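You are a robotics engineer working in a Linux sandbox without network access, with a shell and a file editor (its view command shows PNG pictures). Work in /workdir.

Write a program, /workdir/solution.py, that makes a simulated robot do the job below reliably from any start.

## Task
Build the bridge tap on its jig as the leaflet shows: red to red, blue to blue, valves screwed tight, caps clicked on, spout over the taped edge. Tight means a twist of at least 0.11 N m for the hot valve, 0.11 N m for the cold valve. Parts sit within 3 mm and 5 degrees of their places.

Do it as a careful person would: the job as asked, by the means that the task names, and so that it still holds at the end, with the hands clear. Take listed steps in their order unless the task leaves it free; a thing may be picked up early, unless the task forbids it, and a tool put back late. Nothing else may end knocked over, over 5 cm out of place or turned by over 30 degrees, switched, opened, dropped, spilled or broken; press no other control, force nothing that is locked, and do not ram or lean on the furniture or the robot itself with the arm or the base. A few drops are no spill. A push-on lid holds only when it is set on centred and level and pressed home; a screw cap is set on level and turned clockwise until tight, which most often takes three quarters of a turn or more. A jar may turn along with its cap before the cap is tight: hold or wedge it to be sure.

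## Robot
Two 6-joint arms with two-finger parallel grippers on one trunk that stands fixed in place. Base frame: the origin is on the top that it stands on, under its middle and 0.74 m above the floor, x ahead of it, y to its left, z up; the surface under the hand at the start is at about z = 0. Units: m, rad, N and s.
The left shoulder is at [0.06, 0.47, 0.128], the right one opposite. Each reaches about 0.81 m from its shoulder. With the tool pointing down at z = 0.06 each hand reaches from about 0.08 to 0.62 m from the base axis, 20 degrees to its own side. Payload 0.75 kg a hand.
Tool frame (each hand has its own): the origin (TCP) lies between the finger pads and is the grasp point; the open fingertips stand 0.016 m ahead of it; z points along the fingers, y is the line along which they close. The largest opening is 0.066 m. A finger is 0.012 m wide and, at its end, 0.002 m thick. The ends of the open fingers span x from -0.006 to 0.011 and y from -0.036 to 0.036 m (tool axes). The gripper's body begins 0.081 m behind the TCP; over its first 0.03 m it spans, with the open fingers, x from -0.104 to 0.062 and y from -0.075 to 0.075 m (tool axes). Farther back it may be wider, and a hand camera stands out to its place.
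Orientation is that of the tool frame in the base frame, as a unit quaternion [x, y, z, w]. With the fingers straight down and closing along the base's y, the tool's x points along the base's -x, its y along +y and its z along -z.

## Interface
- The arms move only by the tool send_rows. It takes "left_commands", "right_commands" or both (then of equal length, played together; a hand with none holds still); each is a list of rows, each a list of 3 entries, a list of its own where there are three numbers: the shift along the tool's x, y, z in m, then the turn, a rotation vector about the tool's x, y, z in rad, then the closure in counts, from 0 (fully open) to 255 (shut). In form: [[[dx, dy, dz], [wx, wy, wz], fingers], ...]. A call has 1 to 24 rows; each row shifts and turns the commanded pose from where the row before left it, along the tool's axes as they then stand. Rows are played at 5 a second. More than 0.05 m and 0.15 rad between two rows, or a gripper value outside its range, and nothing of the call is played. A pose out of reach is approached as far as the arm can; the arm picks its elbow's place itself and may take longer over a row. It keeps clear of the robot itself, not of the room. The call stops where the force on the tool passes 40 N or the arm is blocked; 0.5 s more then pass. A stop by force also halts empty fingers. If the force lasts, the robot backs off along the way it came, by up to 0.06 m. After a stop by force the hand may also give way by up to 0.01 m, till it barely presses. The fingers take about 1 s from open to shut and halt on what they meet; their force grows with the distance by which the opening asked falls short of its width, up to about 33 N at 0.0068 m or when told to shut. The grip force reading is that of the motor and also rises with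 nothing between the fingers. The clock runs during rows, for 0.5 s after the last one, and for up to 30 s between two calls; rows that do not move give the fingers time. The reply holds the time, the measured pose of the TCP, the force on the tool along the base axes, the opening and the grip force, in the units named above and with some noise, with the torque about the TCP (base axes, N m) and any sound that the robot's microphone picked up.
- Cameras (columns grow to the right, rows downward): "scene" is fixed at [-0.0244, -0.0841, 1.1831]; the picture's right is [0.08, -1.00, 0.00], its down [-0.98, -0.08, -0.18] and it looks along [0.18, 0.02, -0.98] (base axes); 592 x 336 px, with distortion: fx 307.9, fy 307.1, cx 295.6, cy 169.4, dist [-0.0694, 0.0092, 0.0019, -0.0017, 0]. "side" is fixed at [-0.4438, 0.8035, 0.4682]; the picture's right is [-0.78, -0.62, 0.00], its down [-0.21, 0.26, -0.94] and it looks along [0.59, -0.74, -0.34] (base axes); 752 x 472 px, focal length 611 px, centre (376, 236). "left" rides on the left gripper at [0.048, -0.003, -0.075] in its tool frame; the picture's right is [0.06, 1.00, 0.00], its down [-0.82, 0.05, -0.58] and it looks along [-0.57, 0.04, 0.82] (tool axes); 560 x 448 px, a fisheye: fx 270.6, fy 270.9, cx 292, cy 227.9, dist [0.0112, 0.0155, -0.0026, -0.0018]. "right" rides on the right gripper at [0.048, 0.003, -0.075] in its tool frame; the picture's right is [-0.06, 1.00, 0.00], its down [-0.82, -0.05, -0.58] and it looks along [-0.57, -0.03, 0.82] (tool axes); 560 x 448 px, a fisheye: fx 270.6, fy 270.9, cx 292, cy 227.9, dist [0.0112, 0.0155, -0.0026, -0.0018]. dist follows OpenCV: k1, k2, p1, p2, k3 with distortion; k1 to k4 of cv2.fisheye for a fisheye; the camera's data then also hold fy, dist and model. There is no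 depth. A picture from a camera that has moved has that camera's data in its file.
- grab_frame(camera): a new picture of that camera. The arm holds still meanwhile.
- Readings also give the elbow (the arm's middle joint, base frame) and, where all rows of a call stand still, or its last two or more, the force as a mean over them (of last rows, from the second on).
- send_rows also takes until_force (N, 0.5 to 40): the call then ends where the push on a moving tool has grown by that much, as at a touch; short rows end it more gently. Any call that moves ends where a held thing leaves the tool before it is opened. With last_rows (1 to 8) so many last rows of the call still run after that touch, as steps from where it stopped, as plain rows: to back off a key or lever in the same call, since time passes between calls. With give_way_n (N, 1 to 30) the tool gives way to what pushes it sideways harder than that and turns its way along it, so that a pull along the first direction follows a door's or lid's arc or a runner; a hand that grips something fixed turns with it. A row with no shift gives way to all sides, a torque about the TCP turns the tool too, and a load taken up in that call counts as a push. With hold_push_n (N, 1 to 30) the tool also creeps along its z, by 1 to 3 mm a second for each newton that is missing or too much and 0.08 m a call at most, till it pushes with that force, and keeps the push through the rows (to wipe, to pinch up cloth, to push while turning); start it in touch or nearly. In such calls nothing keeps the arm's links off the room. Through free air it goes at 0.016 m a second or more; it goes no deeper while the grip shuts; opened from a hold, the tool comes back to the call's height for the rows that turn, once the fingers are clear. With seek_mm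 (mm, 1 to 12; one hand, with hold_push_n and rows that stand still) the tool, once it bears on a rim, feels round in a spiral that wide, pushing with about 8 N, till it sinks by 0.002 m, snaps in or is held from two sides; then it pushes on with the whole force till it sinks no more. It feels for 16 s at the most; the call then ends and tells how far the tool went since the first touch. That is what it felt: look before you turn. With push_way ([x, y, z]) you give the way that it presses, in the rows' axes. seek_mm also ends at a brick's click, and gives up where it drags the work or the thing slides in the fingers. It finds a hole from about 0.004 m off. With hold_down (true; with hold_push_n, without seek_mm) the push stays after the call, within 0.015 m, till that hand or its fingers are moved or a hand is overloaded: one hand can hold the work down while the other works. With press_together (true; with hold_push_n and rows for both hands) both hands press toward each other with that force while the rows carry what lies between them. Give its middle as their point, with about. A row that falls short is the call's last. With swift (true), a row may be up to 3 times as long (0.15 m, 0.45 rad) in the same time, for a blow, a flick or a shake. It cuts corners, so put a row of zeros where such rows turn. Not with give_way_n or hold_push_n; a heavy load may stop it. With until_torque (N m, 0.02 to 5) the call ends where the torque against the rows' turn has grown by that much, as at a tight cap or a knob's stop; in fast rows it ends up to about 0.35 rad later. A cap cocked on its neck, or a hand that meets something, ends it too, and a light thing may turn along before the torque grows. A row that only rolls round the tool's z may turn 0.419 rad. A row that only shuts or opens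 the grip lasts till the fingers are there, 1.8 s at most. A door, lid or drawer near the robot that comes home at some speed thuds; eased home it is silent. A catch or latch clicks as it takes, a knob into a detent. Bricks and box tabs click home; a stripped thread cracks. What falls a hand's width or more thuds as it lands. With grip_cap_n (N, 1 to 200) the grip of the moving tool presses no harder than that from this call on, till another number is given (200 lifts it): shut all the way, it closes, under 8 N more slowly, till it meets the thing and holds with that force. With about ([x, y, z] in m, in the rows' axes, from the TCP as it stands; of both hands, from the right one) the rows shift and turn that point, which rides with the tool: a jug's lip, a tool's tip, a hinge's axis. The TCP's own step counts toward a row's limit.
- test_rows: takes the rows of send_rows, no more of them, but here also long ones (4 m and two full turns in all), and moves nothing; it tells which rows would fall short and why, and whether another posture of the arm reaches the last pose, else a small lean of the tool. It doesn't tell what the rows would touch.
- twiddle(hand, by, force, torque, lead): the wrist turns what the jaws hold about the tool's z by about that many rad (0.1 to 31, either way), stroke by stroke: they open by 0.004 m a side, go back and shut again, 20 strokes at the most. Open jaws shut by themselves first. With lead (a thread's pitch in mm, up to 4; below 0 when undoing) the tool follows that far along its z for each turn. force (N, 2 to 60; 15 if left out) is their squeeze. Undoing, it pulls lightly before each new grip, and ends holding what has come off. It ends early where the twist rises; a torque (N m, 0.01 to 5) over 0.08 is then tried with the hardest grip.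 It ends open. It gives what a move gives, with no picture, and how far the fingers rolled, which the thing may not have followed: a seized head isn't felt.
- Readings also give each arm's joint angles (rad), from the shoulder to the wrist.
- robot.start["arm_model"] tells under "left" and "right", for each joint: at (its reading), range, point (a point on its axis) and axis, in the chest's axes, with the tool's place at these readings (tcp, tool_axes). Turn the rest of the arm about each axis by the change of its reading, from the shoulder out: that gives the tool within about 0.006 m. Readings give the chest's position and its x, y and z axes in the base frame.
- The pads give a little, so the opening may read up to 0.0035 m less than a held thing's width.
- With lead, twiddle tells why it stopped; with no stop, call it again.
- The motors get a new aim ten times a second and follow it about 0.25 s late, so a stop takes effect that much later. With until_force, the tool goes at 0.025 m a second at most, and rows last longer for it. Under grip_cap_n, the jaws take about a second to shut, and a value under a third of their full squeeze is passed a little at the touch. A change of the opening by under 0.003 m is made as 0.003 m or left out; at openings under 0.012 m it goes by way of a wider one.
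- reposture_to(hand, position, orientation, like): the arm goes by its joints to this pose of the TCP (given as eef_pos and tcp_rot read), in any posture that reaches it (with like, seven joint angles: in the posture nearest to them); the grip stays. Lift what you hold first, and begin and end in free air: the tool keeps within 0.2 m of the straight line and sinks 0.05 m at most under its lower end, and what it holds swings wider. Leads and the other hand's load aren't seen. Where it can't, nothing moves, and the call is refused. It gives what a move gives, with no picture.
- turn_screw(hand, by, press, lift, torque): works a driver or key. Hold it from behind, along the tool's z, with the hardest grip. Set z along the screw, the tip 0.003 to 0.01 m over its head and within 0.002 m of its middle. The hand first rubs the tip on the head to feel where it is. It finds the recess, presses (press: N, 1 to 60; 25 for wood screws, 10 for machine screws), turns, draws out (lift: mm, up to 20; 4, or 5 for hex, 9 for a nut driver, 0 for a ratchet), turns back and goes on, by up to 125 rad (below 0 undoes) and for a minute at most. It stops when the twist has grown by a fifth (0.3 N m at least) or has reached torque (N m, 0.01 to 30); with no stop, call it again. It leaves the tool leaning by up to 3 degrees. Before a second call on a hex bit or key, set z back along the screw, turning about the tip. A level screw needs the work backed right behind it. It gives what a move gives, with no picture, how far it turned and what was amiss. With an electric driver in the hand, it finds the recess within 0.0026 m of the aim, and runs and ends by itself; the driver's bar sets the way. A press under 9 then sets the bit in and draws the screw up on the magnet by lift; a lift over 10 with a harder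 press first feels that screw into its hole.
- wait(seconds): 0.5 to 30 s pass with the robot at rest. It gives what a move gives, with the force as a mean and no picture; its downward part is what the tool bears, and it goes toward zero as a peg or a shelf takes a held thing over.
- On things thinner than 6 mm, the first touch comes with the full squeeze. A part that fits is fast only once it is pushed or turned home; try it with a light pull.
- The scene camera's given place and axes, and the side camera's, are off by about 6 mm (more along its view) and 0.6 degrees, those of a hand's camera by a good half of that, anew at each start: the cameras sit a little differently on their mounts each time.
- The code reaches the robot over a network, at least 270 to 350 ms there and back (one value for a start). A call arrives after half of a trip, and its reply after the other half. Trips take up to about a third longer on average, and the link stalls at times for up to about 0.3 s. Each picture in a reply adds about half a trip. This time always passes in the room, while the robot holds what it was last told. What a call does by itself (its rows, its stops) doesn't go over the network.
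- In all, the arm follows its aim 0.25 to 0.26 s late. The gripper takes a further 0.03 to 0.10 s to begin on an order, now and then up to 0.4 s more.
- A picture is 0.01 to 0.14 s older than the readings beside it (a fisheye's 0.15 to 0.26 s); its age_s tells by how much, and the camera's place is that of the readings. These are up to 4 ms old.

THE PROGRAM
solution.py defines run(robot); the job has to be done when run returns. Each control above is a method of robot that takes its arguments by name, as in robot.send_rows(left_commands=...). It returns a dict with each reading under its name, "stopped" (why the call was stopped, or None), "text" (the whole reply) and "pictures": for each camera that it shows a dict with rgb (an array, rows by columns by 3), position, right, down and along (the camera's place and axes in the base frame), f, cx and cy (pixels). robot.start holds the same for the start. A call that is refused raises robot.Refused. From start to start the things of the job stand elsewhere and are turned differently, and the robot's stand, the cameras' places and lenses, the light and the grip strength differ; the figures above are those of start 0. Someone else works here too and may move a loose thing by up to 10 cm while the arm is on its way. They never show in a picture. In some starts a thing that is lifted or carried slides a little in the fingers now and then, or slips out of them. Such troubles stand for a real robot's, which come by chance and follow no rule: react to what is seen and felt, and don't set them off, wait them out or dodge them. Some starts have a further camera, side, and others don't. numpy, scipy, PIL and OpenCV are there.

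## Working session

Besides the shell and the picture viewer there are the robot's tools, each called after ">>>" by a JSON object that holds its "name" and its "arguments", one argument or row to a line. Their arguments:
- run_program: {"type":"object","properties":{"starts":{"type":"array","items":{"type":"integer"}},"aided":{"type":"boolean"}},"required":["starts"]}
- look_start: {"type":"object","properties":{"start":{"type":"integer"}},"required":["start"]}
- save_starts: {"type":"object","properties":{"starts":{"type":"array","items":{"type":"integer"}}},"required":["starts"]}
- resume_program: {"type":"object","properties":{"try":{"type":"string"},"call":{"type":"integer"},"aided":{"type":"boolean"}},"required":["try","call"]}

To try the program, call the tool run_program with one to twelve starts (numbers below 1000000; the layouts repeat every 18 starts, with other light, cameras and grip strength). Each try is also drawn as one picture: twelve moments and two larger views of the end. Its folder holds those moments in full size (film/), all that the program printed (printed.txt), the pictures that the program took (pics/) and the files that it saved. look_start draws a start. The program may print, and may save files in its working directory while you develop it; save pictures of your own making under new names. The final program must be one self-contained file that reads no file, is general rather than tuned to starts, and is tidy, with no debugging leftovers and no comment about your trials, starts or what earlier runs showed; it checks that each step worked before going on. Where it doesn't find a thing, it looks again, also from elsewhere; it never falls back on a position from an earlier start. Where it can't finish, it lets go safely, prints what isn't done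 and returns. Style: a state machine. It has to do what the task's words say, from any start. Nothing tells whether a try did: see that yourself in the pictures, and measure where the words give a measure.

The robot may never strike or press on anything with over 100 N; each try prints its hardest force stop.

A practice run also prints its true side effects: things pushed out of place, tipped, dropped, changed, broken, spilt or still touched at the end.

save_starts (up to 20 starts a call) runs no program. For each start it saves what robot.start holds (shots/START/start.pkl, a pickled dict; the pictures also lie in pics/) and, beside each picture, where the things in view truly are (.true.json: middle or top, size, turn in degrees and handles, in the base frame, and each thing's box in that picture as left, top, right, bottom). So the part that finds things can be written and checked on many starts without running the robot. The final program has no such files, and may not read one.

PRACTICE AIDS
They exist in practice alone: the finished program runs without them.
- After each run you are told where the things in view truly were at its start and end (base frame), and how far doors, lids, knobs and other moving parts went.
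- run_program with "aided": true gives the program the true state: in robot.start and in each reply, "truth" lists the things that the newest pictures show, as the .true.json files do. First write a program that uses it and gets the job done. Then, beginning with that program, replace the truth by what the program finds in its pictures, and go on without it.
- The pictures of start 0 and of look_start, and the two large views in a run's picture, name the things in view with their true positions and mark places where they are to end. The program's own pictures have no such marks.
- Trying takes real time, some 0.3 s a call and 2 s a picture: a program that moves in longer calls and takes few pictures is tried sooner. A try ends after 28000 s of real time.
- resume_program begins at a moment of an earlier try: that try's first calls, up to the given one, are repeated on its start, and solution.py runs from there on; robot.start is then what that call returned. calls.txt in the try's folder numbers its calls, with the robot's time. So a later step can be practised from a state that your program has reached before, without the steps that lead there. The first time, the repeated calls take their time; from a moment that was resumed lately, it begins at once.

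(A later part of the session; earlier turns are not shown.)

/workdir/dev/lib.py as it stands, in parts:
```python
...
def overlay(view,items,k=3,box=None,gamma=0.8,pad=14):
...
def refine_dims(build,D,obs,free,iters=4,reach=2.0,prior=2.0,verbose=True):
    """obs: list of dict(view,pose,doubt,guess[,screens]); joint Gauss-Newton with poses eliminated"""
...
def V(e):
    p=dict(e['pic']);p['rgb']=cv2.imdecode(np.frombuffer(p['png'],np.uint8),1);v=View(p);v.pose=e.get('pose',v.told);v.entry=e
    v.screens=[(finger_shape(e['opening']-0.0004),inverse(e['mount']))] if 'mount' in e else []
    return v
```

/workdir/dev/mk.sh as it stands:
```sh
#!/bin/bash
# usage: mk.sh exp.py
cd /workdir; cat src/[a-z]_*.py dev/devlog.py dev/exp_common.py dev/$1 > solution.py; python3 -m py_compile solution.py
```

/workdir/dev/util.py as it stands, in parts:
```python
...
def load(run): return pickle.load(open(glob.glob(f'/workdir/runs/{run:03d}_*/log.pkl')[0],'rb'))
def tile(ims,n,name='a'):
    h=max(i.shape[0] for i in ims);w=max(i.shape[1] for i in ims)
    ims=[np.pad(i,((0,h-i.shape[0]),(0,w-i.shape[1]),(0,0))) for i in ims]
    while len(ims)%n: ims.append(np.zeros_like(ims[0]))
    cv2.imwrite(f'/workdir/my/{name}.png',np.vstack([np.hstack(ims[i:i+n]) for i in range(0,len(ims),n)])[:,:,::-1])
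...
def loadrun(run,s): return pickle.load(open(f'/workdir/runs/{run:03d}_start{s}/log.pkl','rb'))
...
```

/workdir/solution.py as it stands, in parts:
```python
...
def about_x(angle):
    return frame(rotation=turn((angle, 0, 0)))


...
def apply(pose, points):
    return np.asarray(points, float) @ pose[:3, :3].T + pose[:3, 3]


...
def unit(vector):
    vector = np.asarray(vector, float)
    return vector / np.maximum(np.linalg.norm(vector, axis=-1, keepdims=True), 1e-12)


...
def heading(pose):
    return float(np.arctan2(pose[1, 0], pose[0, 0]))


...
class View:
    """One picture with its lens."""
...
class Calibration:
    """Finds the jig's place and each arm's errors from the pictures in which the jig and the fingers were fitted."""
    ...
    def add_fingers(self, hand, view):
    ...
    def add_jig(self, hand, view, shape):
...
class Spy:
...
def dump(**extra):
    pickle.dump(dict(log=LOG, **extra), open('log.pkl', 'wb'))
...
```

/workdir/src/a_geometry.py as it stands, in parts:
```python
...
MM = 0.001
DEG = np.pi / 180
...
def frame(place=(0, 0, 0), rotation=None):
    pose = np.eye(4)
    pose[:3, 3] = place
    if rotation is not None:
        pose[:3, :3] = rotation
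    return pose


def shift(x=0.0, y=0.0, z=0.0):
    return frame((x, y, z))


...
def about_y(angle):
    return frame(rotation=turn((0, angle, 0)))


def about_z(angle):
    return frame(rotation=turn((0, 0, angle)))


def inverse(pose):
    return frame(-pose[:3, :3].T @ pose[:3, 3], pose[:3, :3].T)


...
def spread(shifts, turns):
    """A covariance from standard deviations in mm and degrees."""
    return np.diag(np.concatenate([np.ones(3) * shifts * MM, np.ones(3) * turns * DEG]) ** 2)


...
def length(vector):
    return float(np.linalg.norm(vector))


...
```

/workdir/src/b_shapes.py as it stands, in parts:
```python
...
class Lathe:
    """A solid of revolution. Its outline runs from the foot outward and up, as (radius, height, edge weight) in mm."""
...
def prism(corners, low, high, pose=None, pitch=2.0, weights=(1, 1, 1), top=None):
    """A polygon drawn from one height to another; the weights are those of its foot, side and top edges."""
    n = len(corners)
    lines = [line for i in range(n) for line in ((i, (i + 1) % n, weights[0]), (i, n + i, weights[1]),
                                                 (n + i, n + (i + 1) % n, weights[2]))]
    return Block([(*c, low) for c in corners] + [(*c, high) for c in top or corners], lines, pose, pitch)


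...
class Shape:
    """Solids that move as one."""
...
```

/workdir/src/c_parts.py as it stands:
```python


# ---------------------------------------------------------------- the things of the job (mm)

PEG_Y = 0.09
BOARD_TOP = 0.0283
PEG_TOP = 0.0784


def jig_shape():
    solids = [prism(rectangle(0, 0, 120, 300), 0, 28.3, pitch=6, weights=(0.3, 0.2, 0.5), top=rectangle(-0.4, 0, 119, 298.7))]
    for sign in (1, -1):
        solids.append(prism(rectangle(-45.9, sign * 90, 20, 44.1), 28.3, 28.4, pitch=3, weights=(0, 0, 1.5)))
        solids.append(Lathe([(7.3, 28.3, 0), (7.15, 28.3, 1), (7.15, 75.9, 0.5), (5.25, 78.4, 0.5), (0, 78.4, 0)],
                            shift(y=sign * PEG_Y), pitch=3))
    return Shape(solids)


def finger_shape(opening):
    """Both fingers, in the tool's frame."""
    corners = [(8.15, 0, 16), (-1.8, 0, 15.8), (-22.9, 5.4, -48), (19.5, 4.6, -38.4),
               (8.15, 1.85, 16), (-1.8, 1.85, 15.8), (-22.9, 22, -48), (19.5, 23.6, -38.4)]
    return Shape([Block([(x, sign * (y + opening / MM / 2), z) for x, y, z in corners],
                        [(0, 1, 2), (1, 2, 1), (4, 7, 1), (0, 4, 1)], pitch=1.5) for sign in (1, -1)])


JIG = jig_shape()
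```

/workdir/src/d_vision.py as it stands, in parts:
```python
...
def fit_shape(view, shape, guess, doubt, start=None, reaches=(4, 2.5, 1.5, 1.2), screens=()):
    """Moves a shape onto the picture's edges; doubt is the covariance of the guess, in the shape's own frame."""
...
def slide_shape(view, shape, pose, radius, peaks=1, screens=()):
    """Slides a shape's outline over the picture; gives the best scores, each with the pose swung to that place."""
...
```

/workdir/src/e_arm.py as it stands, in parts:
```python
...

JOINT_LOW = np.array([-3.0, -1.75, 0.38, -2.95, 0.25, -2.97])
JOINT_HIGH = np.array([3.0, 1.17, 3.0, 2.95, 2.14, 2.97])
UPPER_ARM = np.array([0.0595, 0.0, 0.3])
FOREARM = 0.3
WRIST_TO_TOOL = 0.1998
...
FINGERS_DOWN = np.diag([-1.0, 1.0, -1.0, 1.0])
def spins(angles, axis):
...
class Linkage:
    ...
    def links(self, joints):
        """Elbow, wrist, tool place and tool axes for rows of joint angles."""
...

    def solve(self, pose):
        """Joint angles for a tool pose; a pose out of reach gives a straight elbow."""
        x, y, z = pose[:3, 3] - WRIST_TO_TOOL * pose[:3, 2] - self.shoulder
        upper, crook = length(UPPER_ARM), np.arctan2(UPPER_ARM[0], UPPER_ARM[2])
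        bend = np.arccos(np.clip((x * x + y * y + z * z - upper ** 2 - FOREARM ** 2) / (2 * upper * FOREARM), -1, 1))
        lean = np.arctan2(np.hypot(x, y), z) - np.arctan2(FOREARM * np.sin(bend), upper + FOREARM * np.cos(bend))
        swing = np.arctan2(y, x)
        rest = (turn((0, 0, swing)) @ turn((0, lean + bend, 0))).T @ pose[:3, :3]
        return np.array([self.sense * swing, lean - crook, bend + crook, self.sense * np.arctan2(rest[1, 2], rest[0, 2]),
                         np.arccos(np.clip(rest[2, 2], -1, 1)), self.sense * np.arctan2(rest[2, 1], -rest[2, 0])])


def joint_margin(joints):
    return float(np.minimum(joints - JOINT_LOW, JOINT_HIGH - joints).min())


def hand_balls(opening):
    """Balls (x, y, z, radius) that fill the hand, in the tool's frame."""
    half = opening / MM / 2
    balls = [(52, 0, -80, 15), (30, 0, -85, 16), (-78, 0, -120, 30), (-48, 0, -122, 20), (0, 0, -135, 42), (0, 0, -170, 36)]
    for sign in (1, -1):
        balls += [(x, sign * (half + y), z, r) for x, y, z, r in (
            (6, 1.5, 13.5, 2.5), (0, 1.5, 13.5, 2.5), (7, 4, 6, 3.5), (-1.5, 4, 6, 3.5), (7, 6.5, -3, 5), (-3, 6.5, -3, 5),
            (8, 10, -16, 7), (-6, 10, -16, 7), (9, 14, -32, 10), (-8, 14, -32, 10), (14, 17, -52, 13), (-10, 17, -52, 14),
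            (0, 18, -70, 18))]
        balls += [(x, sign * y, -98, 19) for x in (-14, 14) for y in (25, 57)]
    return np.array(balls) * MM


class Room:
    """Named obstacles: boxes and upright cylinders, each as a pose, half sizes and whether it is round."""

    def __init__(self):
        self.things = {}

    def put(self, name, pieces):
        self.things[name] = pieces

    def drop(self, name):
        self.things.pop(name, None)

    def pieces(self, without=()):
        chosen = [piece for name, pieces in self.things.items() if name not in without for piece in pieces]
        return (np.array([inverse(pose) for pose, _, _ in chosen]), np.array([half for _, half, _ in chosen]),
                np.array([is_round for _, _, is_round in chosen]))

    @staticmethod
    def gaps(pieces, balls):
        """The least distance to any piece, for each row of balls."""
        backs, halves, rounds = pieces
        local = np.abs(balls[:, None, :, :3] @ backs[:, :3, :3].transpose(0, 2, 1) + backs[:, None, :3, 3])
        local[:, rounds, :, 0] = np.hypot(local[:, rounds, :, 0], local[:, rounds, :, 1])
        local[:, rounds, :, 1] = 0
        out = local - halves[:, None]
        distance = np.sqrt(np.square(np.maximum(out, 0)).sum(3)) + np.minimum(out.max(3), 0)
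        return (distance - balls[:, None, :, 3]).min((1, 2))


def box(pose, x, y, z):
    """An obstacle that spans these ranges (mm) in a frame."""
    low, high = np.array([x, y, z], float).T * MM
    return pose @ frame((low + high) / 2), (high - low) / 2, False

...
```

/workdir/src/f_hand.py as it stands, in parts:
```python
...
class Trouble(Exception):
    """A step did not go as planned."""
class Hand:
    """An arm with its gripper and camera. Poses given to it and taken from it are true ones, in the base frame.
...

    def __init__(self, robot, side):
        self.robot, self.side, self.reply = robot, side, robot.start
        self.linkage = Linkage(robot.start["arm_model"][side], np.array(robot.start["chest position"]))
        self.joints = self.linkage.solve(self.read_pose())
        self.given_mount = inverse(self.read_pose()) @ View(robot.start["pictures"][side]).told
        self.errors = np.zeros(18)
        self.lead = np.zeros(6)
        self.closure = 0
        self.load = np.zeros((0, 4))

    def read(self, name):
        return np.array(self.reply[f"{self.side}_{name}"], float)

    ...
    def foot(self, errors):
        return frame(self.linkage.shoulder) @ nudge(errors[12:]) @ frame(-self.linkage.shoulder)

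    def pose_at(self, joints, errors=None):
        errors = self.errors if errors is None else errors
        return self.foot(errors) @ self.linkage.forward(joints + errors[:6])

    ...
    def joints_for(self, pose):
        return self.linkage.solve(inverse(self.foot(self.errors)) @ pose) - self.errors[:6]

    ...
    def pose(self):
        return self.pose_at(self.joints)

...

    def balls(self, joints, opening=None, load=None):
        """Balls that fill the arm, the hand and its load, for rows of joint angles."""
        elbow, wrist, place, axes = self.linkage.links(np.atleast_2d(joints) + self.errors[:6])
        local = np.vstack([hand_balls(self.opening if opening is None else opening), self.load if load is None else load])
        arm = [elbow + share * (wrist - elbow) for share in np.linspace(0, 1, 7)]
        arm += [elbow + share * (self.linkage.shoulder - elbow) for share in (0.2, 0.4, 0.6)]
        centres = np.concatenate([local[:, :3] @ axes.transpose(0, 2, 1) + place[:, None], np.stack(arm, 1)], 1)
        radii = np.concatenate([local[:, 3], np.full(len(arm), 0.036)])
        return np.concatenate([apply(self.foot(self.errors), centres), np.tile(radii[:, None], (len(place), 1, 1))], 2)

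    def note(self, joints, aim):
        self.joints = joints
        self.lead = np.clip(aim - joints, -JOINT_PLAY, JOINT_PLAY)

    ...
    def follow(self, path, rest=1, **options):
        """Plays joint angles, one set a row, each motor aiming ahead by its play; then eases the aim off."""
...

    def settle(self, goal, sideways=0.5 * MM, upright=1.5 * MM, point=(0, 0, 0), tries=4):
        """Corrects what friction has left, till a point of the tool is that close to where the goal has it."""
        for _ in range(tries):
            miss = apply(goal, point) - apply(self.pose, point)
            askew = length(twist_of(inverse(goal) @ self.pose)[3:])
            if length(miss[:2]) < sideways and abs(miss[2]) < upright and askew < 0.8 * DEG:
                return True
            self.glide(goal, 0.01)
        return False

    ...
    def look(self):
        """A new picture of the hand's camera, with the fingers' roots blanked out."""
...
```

View /workdir/my/a.png

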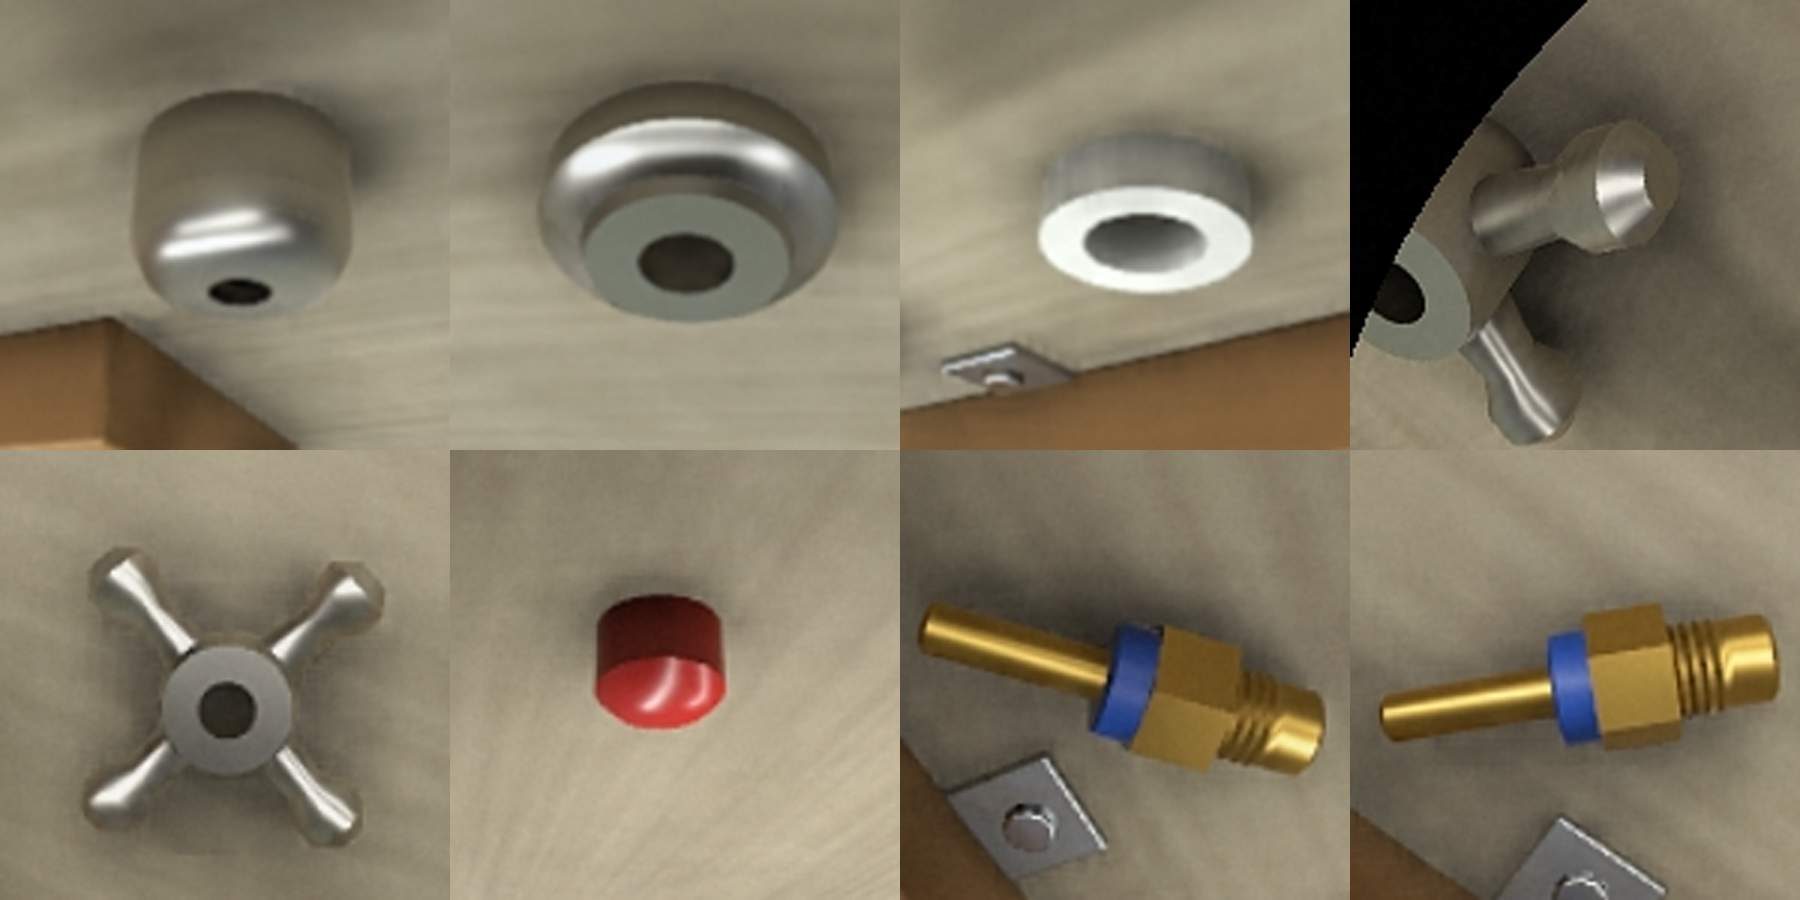

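```bash
cd /workdir/dev; cat > t5.py <<'E'
from lib import *
d=loadrun(6,11);L=[e for e in d['log'] if e['kind']=='pic' and 'tag' in e]
def flange(D):
    R,h1,r2,h2,r3,h3,rs,H,rh=D
    return Shape([Lathe([(rh,0,0),(R,0,0.6),(R,h1,0.3),(r2,h2,0),(r3,h3,0),(rs,h3+0.01,0.3),(rs,H,1),(rh,H,2),(rh,0.01,0)])])
def shroud(D):
    R,h1,r2,h2,r3,h3,H,rh=D
    return Shape([Lathe([(rh,0,0),(R,0,0.8),(R,h1,0),(r2,h2,0),(r3,h3,0),(rh,H,3),(rh,0.01,0)])])
def ring(D):
    R,H,rh=D
    return Shape([Lathe([(rh,0,0),(R,0,0.4),(R,H,1),(rh,H,1),(rh,0.01,0)],side=0.4)])
def cap(D):
    R,h1,r2,h2,H=D
    return Shape([Lathe([(0,0,0),(R,0,1),(R,h1,0.5),(r2,h2,0),(0,H,0)],pitch=1.5)])
def handle(D):
    R,H,rh,ra,za,k0,rk,k1,k2,rt,k3,rtop=D
    s=[Lathe([(rh,0,0),(R,0,0.5),(R,H-1.5,0),(rtop,H,1),(rh,H,2.5),(rh,0.01,0)],side=0.5)]
    for k in range(4): s.append(Lathe([(0,8,0),(ra,8,0),(ra,k0,0),(rk,k1,0),(rk,k2,0),(rt,k3,0.3),(0,k3,0)],shift(z=za*MM)@about_z(k*np.pi/2)@about_y(np.pi/2),pitch=1.5))
    return Shape(s)
def valve(D):
    r0,rn,h0,h1,rh,h2,rb,h3,rs,H=D
    hx=[(rh*np.cos(a),rh*np.sin(a)) for a in (np.arange(6)+0.5)*np.pi/3]
    return Shape([Lathe([(0,0,0),(r0,0,0.5),(rn,h0,0.3),(rn,h1,0),(0,h1,0)]),prism(hx,h1,h2,weights=(1,0.6,1)),Lathe([(0,h2,0),(rb,h2,1),(rb,h3,1),(rs,h3,0.5),(rs,H-0.6,0),(rs-0.6,H,1),(0,H,0)])])
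M={'base flange':(flange,[25,6,23,9.5,19,11.5,16,16,7.7]),'valve shroud':(shroud,[16,15,14.5,19,10,22,23,4.5]),'bearing ring':(ring,[15.5,9,8.2]),'index cap':(cap,[9.5,11,6,13,14]),'cross handle':(handle,[10.5,16,4.2,3.2,8,19,4.8,23,26,2.5,29,9.5]),'cold valve':(valve,[6.5,7.8,1.5,15,11,27,8.5,33,4,62])}
ims=[]
for name,(b,D) in M.items():
    obs=[];S=b(D)
    for i,e in enumerate(L):
        if not e['tag'].endswith(name) or i==13: continue
        v=V(e);t=min([t for t in e['truth'] if t['name']==e['tag']],key=lambda t:length(np.array(t['centre'])-e['pose'][:3,3]));c=t['centre']
        if 'valve' in name and 'shroud' not in name:
            Ws=[frame((c[0],c[1],0.0095))@about_z(t['yaw']*DEG+k*np.pi/2)@about_y(np.pi/2)@shift(z=-0.031)@about_z(r) for k in range(4) for r in (0,np.pi/6)];db=spread([1.5,4,4],[5,5,10])
        else: Ws=[shift(c[0],c[1])@about_z(t['yaw']*DEG)];db=spread([3,3,0.5],[0.3,0.3,10])
        hits=[(h,W) for W in Ws for h in slide_shape(v,S,inverse(v.pose)@W,12,1,v.screens)];h,W=max(hits,key=lambda a:a[0][0])
        obs.append(dict(view=v,pose=h[1],guess=inverse(v.pose)@W,doubt=db,screens=v.screens,W=W,t=t))
        obs[-1]['pose']=fit_shape(v,S,obs[-1]['guess'],db,h[1]).pose
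    print(name);D=refine_dims(b,D,obs,list(range(len(D))),iters=8,prior=1.0)
    for o in obs:
        W=o['view'].pose@o['pose'];print('   ',(W[:3,3]-o['W'][:3,3])*1e3,'%.2f'%o['fit'].score,o['t']['yaw'],o['t']['tilt'],W[:3,2] if 'cold' in name else '',W[:3,0] if 'cold' in name else '');ims.append(overlay(o['view'],[(b(D),o['pose'])],k=2))
tile(ims,8)
E
python3 t5.py
```

```text
base flange
[25.15, 5.31, 23.05, 9.53, 19.0, 10.82, 16.27, 15.1, 7.61] score 0.644
[24.62, 8.55, 22.95, 9.45, 19.0, 11.18, 16.21, 15.54, 7.62] score 0.785
[24.61, 8.55, 23.02, 9.52, 19.0, 11.15, 16.21, 15.54, 7.61] score 0.786
 sd [0.12, 0.3, 1.0, 1.0, 1.0, 0.44, 0.07, 0.23, 0.05]
    [1.608 1.526 0.014] 0.77 146.0 0  
    [ 0.649  1.404 -0.15 ] 0.80 146.0 0  
    [2.354 1.315 0.082] 0.79 146.0 0  
valve shroud
[15.64, 14.87, 14.09, 19.0, 10.1, 22.15, 22.38, 4.21] score 0.680
[15.71, 14.77, 14.07, 19.5, 10.61, 22.66, 22.53, 4.27] score 0.852
[15.72, 14.81, 14.05, 19.52, 10.59, 22.64, 22.53, 4.28] score 0.851
 sd [0.08, 0.66, 0.38, 0.67, 0.78, 0.73, 0.14, 0.04]
    [1.515 2.158 0.149] 0.85 12.0 0  
    [ 0.522  2.022 -0.343] 0.86 12.0 0  
    [2.268 1.512 0.035] 0.87 12.0 0  
    [1.785 2.071 0.113] 0.84 -7.0 0  
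    [ 0.813  2.649 -0.288] 0.91 -7.0 0  
    [2.452 1.566 0.021] 0.77 -7.0 0  
bearing ring
[15.26, 8.7, 8.55] score 0.696
[15.34, 8.67, 8.74] score 0.884
[15.34, 8.67, 8.73] score 0.885
 sd [0.08, 0.27, 0.08]
    [2.207 1.968 0.069] 0.91 -168.0 0  
    [ 0.743  2.562 -0.39 ] 0.89 -168.0 0  
    [2.616 1.283 0.153] 0.86 -168.0 0  
index cap
[9.13, 10.67, 6.06, 13.08, 14.0] score 0.628
[9.18, 10.24, 6.22, 13.22, 14.0] score 0.893
[9.18, 10.23, 6.22, 13.22, 14.0] score 0.892
 sd [0.04, 0.15, 0.72, 0.73, 1.0]
    [1.174 1.097 0.056] 0.91 134.0 0  
    [ 3.03  -0.675 -0.29 ] 0.93 134.0 0  
    [2.021 2.362 0.127] 0.82 134.0 0  
    [1.709 0.479 0.031] 0.93 173.0 0  
    [ 2.864 -0.474 -0.21 ] 0.95 173.0 0  
    [2.338 1.564 0.095] 0.82 173.0 0  
cross handle
[10.33, 15.81, 4.06, 3.28, 8.15, 18.91, 5.04, 23.09, 26.03, 2.72, 28.54, 9.26] score 0.496
[10.22, 15.36, 4.11, 3.39, 8.03, 18.34, 5.45, 22.23, 25.76, 2.78, 28.63, 9.31] score 0.635
[10.22, 15.36, 4.11, 3.39, 8.04, 18.35, 5.45, 22.23, 25.75, 2.79, 28.63, 9.31] score 0.634
 sd [0.25, 0.62, 0.06, 0.08, 0.66, 0.45, 0.1, 0.45, 0.34, 0.26, 0.25, 0.09]
    [ 2.167  0.59  -0.005] 0.63 -116.0 0  
    [ 3.106  1.282 -0.046] 0.63 -116.0 0  
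cold valve
[5.84, 6.91, 1.23, 15.27, 10.87, 27.06, 8.46, 32.77, 3.9, 61.12] score 0.667
[5.84, 6.86, 1.07, 15.76, 10.85, 27.59, 8.46, 33.07, 3.86, 60.87] score 0.797
[5.84, 6.86, 1.07, 15.74, 10.86, 27.58, 8.48, 33.09, 3.86, 60.9] score 0.799
 sd [0.48, 0.1, 0.36, 0.3, 0.12, 0.32, 0.12, 0.33, 0.06, 0.48]
    [ 1.607 -0.102 -0.21 ] 0.75 -44.0 90 [ 0.723 -0.69  -0.003] [-0.     0.004 -1.   ]
    [ 2.079 -0.908 -0.932] 0.79 -44.0 90 [ 0.723 -0.691 -0.002] [ 0.002  0.004 -1.   ]
    [ 1.983  0.427 -0.455] 0.86 -44.0 90 [ 0.722 -0.692 -0.004] [ 0.003  0.009 -1.   ]
```

View /workdir/my/a.png

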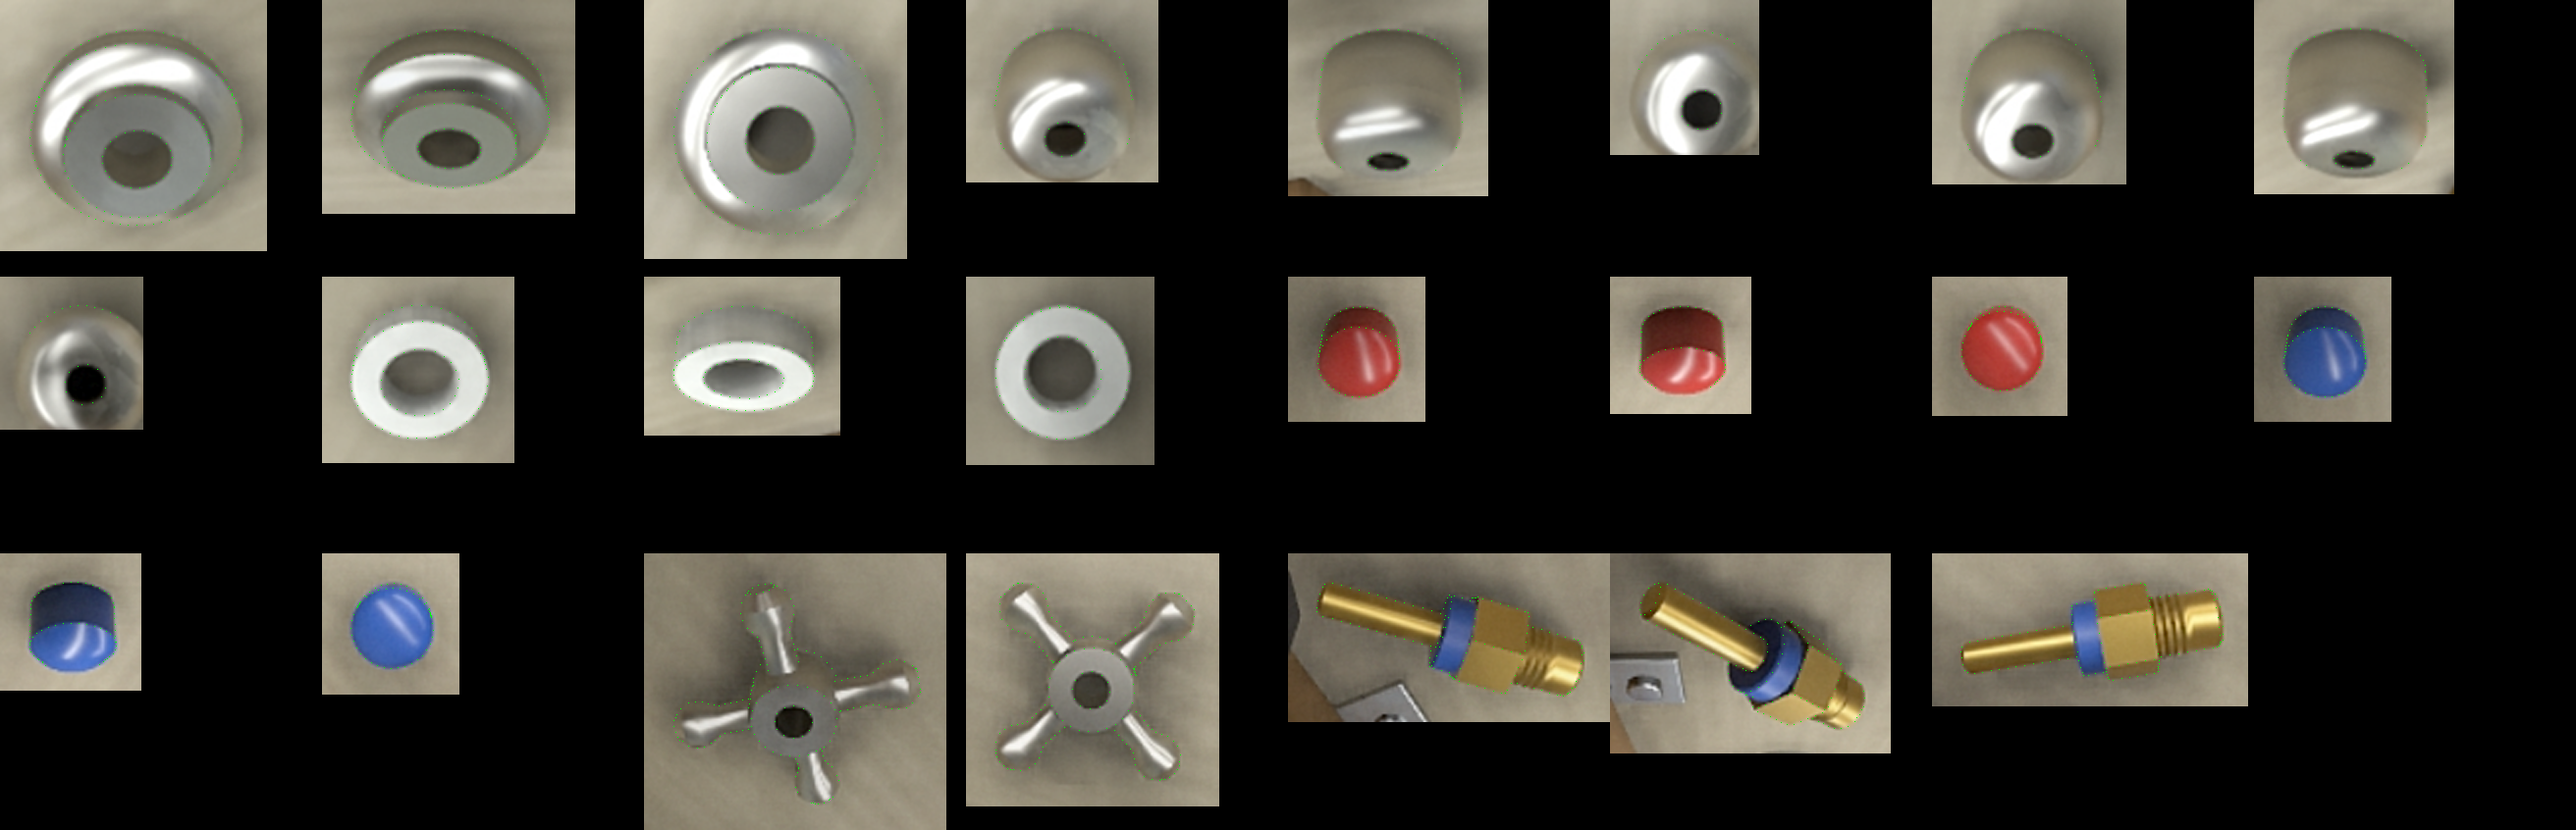

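```bash
cd /workdir/src; python3 - <<'E'
import re
s=open('e_arm.py').read()
a=s.index('    def solve(self, pose):');b=s.index('def hand_balls')
s=s[:a]+'''    def solve(self, pose):
        """Joint angles for a tool pose, or for an array of them; a pose out of reach gives a straight elbow."""
        poses = pose.reshape(-1, 4, 4)
        x, y, z = (poses[:, :3, 3] - WRIST_TO_TOOL * poses[:, :3, 2] - self.shoulder).T
        upper, crook = length(UPPER_ARM), np.arctan2(UPPER_ARM[0], UPPER_ARM[2])
        bend = np.arccos(np.clip((x * x + y * y + z * z - upper ** 2 - FOREARM ** 2) / (2 * upper * FOREARM), -1, 1))
        lean = np.arctan2(np.hypot(x, y), z) - np.arctan2(FOREARM * np.sin(bend), upper + FOREARM * np.cos(bend))
        swing = np.arctan2(y, x)
        rest = (spins(swing, 2) @ spins(lean + bend, 1)).transpose(0, 2, 1) @ poses[:, :3, :3]
        joints = [self.sense * swing, lean - crook, bend + crook, self.sense * np.arctan2(rest[:, 1, 2], rest[:, 0, 2]),
                  np.arccos(np.clip(rest[:, 2, 2], -1, 1)), self.sense * np.arctan2(rest[:, 2, 1], -rest[:, 2, 0])]
        return np.stack(joints, 1).reshape(*pose.shape[:-2], 6)


def joint_margin(joints):
    return np.minimum(joints - JOINT_LOW, JOINT_HIGH - joints).min(-1)


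def tool_pose(place, yaw, tilt=0.0, roll=0.0):
    """Fingers down, then tilted to point toward the yaw's way; with no roll the camera is on the side behind."""
    return frame(place) @ about_z(yaw) @ about_y(-tilt) @ FINGERS_DOWN @ about_z(roll)


'''+s[b:]
s=s.replace('JOINT_HIGH = np.array([3.0, 1.17, 3.0, 2.95, 2.14, 2.97])','JOINT_HIGH = np.array([3.0, 1.17, 2.7, 2.3, 2.14, 2.97])').replace('0.38, -2.95, 0.25','0.38, -2.3, 0.25')
a=s.index('class Room')
s=s[:a]+'''class Room:
    """Obstacles by their owners: boxes and cylinders, each as a pose, half sizes and whether it is round."""

    def __init__(self):
        self.things = {}

    def put(self, owner, pieces, pose=np.eye(4)):
        self.things[owner] = [(inverse(pose @ place), half, is_round) for place, half, is_round in pieces]

    def drop(self, owner):
        self.things.pop(owner, None)

    def gaps(self, balls, without=(), horizon=0.05):
        """The least distance to any obstacle, up to the horizon, for each row of balls."""
        least = np.full(len(balls), horizon)
        if not len(balls):
            return least
        middles = balls[:, :, :3].mean(1)
        spans = (np.linalg.norm(balls[:, :, :3] - middles[:, None], axis=2) + balls[:, :, 3]).max(1)
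        for piece in (piece for owner, pieces in self.things.items() if owner not in without for piece in pieces):
            near = distance_to(piece, middles) - spans < least
            least[near] = np.minimum(least[near], (distance_to(piece, balls[near, :, :3]) - balls[near, :, 3]).min(1))
        return least


def distance_to(piece, points):
    back, half, is_round = piece
    local = np.abs(apply(back, points))
    if is_round:
        local[..., 0], local[..., 1] = np.hypot(local[..., 0], local[..., 1]), 0
    out = local - half
    return np.sqrt(np.square(np.maximum(out, 0)).sum(-1)) + np.minimum(out.max(-1), 0)
'''
open('e_arm.py','w').write(s)

s=open('b_shapes.py').read()
s+='''

def box(x, y, z, pose=np.eye(4)):
    """An obstacle that spans these ranges (mm) in a frame."""
    low, high = np.array([x, y, z], float).T * MM
    return pose @ frame((low + high) / 2), (high - low) / 2, False


def post(radius, low, high, pose=np.eye(4)):
    """A round obstacle (mm) about a frame's z."""
    return pose @ shift(z=(low + high) / 2 * MM), np.array([radius, radius, (high - low) / 2]) * MM, True
'''
open('b_shapes.py','w').write(s)

s=open('f_hand.py').read()
s=s.replace('''    def __init__(self, robot, side):
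        self.robot, self.side, self.reply = robot, side, robot.start''','''    def __init__(self, robot, side, room):
        self.robot, self.side, self.room, self.reply = robot, side, room, robot.start''')
a=s.index('    def balls(self');b=s.index('    def note(')
s=s[:a]+'''    def gaps(self, joints, opening, load=(), without=()):
        """How far the arm, the hand and its load stay from the room and from the upper arm, for rows of joint angles."""
        elbow, wrist, place, axes = self.linkage.links(joints + self.errors[:6])
        local = np.vstack([hand_balls(opening), *load])
        hand = local[:, :3] @ axes.transpose(0, 2, 1) + place[:, None]
        forearm = np.stack([elbow + share * (wrist - elbow) for share in np.linspace(0, 1, 7)], 1)
        upper = np.stack([elbow + share * (self.linkage.shoulder - elbow) for share in (0.2, 0.4, 0.6, 0.8)], 1)
        own = np.linalg.norm(hand[:, :, None] - upper[:, None], axis=3).min(2) - local[:, 3] - 0.055
        centres = apply(self.foot(self.errors), np.concatenate([hand, forearm, upper[:, :2]], 1))
        radii = np.broadcast_to(np.r_[local[:, 3], np.full(9, 0.036)], centres.shape[:2])
        return np.minimum(self.room.gaps(np.dstack([centres, radii]), without), own.min(1))

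'''+s[b:]
a=s.index('    def settle(')
s=s[:a]+'''    def leg(self, start, end, step):
        """Joint angles from start to end, so many that no part of the hand moves much more than the step."""
        travel = length((end - start) * JOINT_SWEEP)
        return np.linspace(start, end, int(travel / step) + 2)

    def route(self, goal):
        """Corners of a way to these joint angles that keeps clear of the room, or None."""
        ends = np.array([self.joints, goal])
        end_gaps = self.gaps(ends, self.opening, self.load)

        def free(a, b):
            joints = self.leg(a, b, 0.012)
            away = np.linalg.norm((joints[:, None] - ends) * JOINT_SWEEP, axis=2)
            needed = np.minimum((end_gaps - 1.5 * MM + 0.08 * away).min(1), TRAVEL_GAP)
            return joint_margin(joints[1:-1]).min(initial=0) >= min(joint_margin(ends).min(), 0) and bool(
                (self.gaps(joints, self.opening, self.load) >= needed).all())

        def ways_out(end):
            pose = self.pose_at(end)
            lifted = [self.joints_for(shift(z=rise) @ pose) for rise in (0.04, 0.09)]
            lifted += [self.joints_for(pose @ shift(z=-back)) for back in (0.04, 0.09)]
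            firsts = [[]] + [[joints] for joints in lifted if joint_margin(joints) > 0 and free(end, joints)]
            raised = [first + [(first or [end])[0] - angle * RAISE] for first in firsts for angle in (0.15, 0.35, 0.6)]
            return firsts + [way for way in raised if joint_margin(way[-1]) > 0 and free(([end] + way)[-2], way[-1])]

        if free(*ends):
            return list(ends)
        outs, ins = ways_out(ends[0]), ways_out(ends[1])
        ways = [([ends[0], *out], [*into[::-1], ends[1]]) for out in outs for into in ins]
        ways.sort(key=lambda way: np.linalg.norm(np.diff(way[0] + way[1], axis=0) * JOINT_SWEEP, axis=1).sum())
        for out, into in ways:
            if free(out[-1], into[0]):
                return out + into
        chance = np.random.default_rng(len(ways))
        for _ in range(300):
            out, into = ways[chance.integers(len(ways))]
            via = (out[-1] + into[0]) / 2 - 0.3 * RAISE + chance.normal(size=6) * [0.4, 0.4, 0.4, 0.5, 0.4, 1.0]
            if joint_margin(via) > 0 and free(out[-1], via) and free(via, into[0]):
                return out + [via] + into
        return None

    def travel(self, goal, rest=1):
        """Goes to a pose on a free way, starting and ending gently."""
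        joints = self.joints_for(goal)
        corners = self.route(joints) if joint_margin(joints) > -0.03 else None
        if corners is None:
            raise Trouble(f"the {self.side} arm finds no free way")
        path = []
        for start, end in zip(corners, corners[1:]):
            shares = np.linspace(0, 1, len(self.leg(start, end, 0.036)) + 1)[1:]
            path += list(start + (shares - 0.09 * np.sin(2 * np.pi * shares))[:, None] * (end - start))
        stop = self.follow(path, rest)
        if stop or length(self.pose[:3, 3] - goal[:3, 3]) > 0.03:
            raise Trouble(f"the {self.side} arm did not arrive ({stop or 'it fell short'})")

'''+s[a:]
s=s.replace('self.load = np.zeros((0, 4))','self.load = []')
s=s.replace('STILL = ','JOINT_SWEEP = np.array([0.5, 0.5, 0.4, 0.2, 0.22, 0.15])\nRAISE = np.array([0, 1.0, 0, 0, 0, 0])\nTRAVEL_GAP = 0.022\nSTILL = ')
open('f_hand.py','w').write(s)

s=open('c_parts.py').read()
s=s.replace('BOARD_TOP = 0.0283','BOARD_TOP = 0.03').replace('PEG_TOP = 0.0784','PEG_TOP = 0.08')
s=s.replace('0, 28.3, pitch=6','1.7, 30, pitch=6').replace('28.3, 28.4,','30, 30.1,').replace('[(7.3, 28.3, 0), (7.15, 28.3, 1), (7.15, 75.9, 0.5), (5.25, 78.4, 0.5), (0, 78.4, 0)]','[(7.3, 30, 0), (7.15, 30, 1), (7.15, 77.5, 0.5), (5.25, 80, 0.5), (0, 80, 0)]')
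s+='''
JIG_PIECES = [box((-60, 60), (-150, 150), (0, 30)), box((-80, 80), (-10, 10), (0, 7)),
              post(7, 30, 80, shift(y=PEG_Y)), post(7, 30, 80, shift(y=-PEG_Y))]
FIXED_PIECES = [box((-1000, 1000), (-1000, 1000), (-500, 0)), box((735, 900), (-1000, 1000), (0, 1000)),
                post(52, 0, 45), post(30, 0, 110), box((-18, 18), (-18, 18), (0, 700), shift(z=0.08) @ about_y(-0.29))]
FOOT_PIECES = [post(102, -130, -50), box((-60, 60), (-60, 60), (-130, 45)), box((-190, 0), (-105, 105), (-130, -50))]
'''
open('c_parts.py','w').write(s)
E
cd ../dev; cat > exp_common.py <<'E'
def az(hand, p): return np.arctan2(p[1] - hand.linkage.shoulder[1], p[0] - 0.06)
def park(hand): hand.travel(tool_pose((0.28, np.sign(hand.linkage.shoulder[1]) * 0.52, 0.3), 0), rest=0)
def truth(robot, name): return [t for t in robot.truth if t['name'] == name]
def true_frame(t): return shift(*t['centre'][:2]) @ about_z(t['yaw'] * DEG)
def rough_room(room, T):
    for t in T:
        if t['name'] == 'leaflet': room.put('leaflet', [box((-210, 210), (-3, 3), (0, 330), true_frame(t) @ shift(y=-0.097) @ about_x(-36 * DEG))])
        else:
            s = np.array(t['size']) * 500; room.put((t['name'], round(t['centre'][0], 2)), [box((-s[0], s[0]), (-s[1], s[1]), (0, t['foot_top_z'][1] * 1e3), true_frame(t))])
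JIG_VIEWS = [(-0.03, 0.12, 0.26, -60, 10, 0), (0.02, 0.17, 0.25, -60, 10, -65), (-0.08, 0.06, 0.25, -60, 15, -100), (-0.05, 0.0, 0.2, -20, 35, 0), (0.03, 0.03, 0.2, -70, 40, -10), (0.0, 0.07, 0.2, -100, 30, 20), (0.02, 0.12, 0.25, -70, 0, 50), (-0.1, 0.15, 0.25, -50, -5, 0)]
def setup(robot):
    room = Room(); room.put('fixed', FIXED_PIECES)
    L, R = Hand(robot, 'left', room), Hand(robot, 'right', room)
    for h in (L, R): room.put(h.side, FOOT_PIECES, frame(h.linkage.shoulder))
    park(L); park(R)
    v = View(robot.grab_frame(camera='scene')['pictures']['scene']); rough_room(room, robot.truth)
    hits = [h for yaw in np.arange(-12, 13, 3) * DEG for h in slide_shape(v, JIG, inverse(v.pose) @ shift(0.31, 0.02) @ about_z(yaw), 55)]
    X = max(hits, key=lambda h: h[0])[1]; W = v.pose @ fit_shape(v, JIG, X, spread([30, 30, 10], [1, 1, 5])).pose
    cal = Calibration([L, R], shift(W[0, 3], W[1, 3]) @ about_z(heading(W))); room.put('jig', JIG_PIECES, cal.jig)
    for hand in (L, R):
        sg = np.sign(hand.linkage.shoulder[1]); view = View(robot.start['pictures'][hand.side]); view.opening = 0.066
        cal.add_fingers(hand, view); cal.solve()
        for (x, y, z, yaw, tilt, roll) in JIG_VIEWS:
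            try: hand.travel(tool_pose(apply(cal.jig, (x, sg * y, z)), sg * yaw * DEG, tilt * DEG, sg * roll * DEG))
            except Trouble as e: print(e); continue
            view = hand.look(); f = cal.add_jig(hand, view, JIG); view.entry['tag'] = 'jig'
        print(hand.side, len(cal.sightings[hand]), hand.errors * 1e3, cal.jig[:3, 3] * 1e3, heading(cal.jig) / DEG)
        park(hand)
    room.put('jig', JIG_PIECES, cal.jig)
    return L, R, cal
def aim(hand, target, dist, yaw, tilt, roll=0):
    g = tool_pose((0, 0, 0), yaw, tilt, roll); cam = g @ hand.mount
    g[:3, 3] = np.array(target) - cam[:3, 3] - dist * (cam[:3, :3] @ unit((0, -0.2, 1))); return g
def views_of(hand, target, dists, count, tag, tilts=(-20, 0, 20, 45)):
    rng = np.random.default_rng(0); done = []
    G = [aim(hand, target, rng.choice(dists), az(hand, target) + rng.uniform(-1.6, 1.6), rng.choice(tilts) * DEG, rng.choice([0, 0, 0, 0.8, -0.8])) for _ in range(200)]
    Q = hand.joints_for(np.array(G)); ok = (joint_margin(Q) > 0.03) & (hand.gaps(Q, 0.066) > 0.02)
    for g in [g for g, o in zip(G, ok) if o][:count]:
        try: hand.travel(g)
        except Trouble as e: print(e); continue
        hand.look().entry['tag'] = tag
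E
cat > exp3.py <<'E'
def run(robot):
    robot = Spy(robot); L, R, cal = setup(robot); print('time', robot.t, robot.n)
    robot.grab_frame(camera='scene'); T = robot.truth
    b = truth(robot, 'tap body')[0]; s = truth(robot, 'swan-neck spout')[0]
    views_of(L, b['centre'], (0.2, 0.26), 8, 'body'); views_of(L, np.array(b['centre']) + [0, 0, 0.04], (0.14,), 3, 'body'); park(L)
    views_of(R, s['centre'], (0.22, 0.28), 10, 'spout', (0, 20, 45, 60))
    views_of(R, apply(true_frame(s), (0, 0.05, 0.06)), (0.13, 0.16), 4, 'spout', (20, 45, 60)); park(R)
    dump(jig=cal.jig, truth=T)
E
./mk.sh exp3.py; cat > fake.py <<'E'
"""a kinematic stand-in for catching plain errors before a real run"""
import pickle,json,glob,sys,numpy as np,runpy
from scipy.spatial.transform import Rotation as Ro
class Fake:
    class Refused(Exception): pass
    def __init__(s,n):
        s.start=pickle.load(open(f'/workdir/shots/{n}/start.pkl','rb'));T={}
        for f in glob.glob(f'/workdir/shots/{n}/pics/*.true.json'):
            j=json.load(open(f))
            for t in (j if isinstance(j,list) else j['things']): T[(t['name'],tuple(t['centre']))]=t
        s.start['truth']=list(T.values());s.r=dict(s.start,stopped=None);s.T={};s.M={}
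        for h in('left','right'):
            A=np.eye(4);A[:3,:3]=Ro.from_quat(s.r[h+'_tcp_rot']).as_matrix();A[:3,3]=s.r[h+'_eef_pos'];s.T[h]=A
            p=s.start['pictures'][h];C=np.eye(4);C[:3,:3]=np.array([p['right'],p['down'],p['along']]).T;C[:3,3]=p['position'];s.M[h]=np.linalg.inv(A)@C
    def send_rows(s,**k):
        for h in('left','right'):
            for a,b,c in k.get(h+'_commands',[]):
                assert np.linalg.norm(a)<=0.05 and np.linalg.norm(b)<=0.15
                D=np.eye(4);D[:3,:3]=Ro.from_rotvec(b).as_matrix();D[:3,3]=a;s.T[h]=s.T[h]@D;s.r['time']+=0.2;s.r[h+'_grip_width']=0.066*(1-c/255)
            s.r[h+'_eef_pos']=s.T[h][:3,3].tolist();s.r[h+'_tcp_rot']=Ro.from_matrix(s.T[h][:3,:3]).as_quat().tolist()
        return dict(s.r)
    def wait(s,**k): return dict(s.r)
    twiddle=wait
    def grab_frame(s,camera):
        p=dict(s.start['pictures'][camera])
        if camera in s.T:
            C=s.T[camera]@s.M[camera];p.update(position=C[:3,3].tolist(),right=C[:3,0].tolist(),down=C[:3,1].tolist(),along=C[:3,2].tolist())
        return dict(pictures={camera:p},truth=s.start['truth'])
if __name__=='__main__':
    import os;os.chdir('/tmp');runpy.run_path('/workdir/solution.py')['run'](Fake(int(sys.argv[1])))
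E
time python3 fake.py 6
```

```text
left 1 [  4.2  -25.63 -34.29 -10.67 236.17 -11.64   0.88   0.49  -2.67   0.59   4.92   5.91   0.28  -0.84   9.93  -3.77  -5.28  -0.07] [245.   142.48   0.  ] 5.58360216286759
the right arm finds no free way
the right arm finds no free way
right 1 [   3.61    8.17    6.59    6.23  192.29 -116.28   -1.49    2.5    -0.55   -0.56   -2.23   -0.27    0.32    0.48    0.95   -1.85    0.87    0.06] [230.08 140.86   0.  ] -0.6453230989071106
time 64.20000000000037 35
real	0m6.295s
user	0m6.257s
sys	0m0.115s
```

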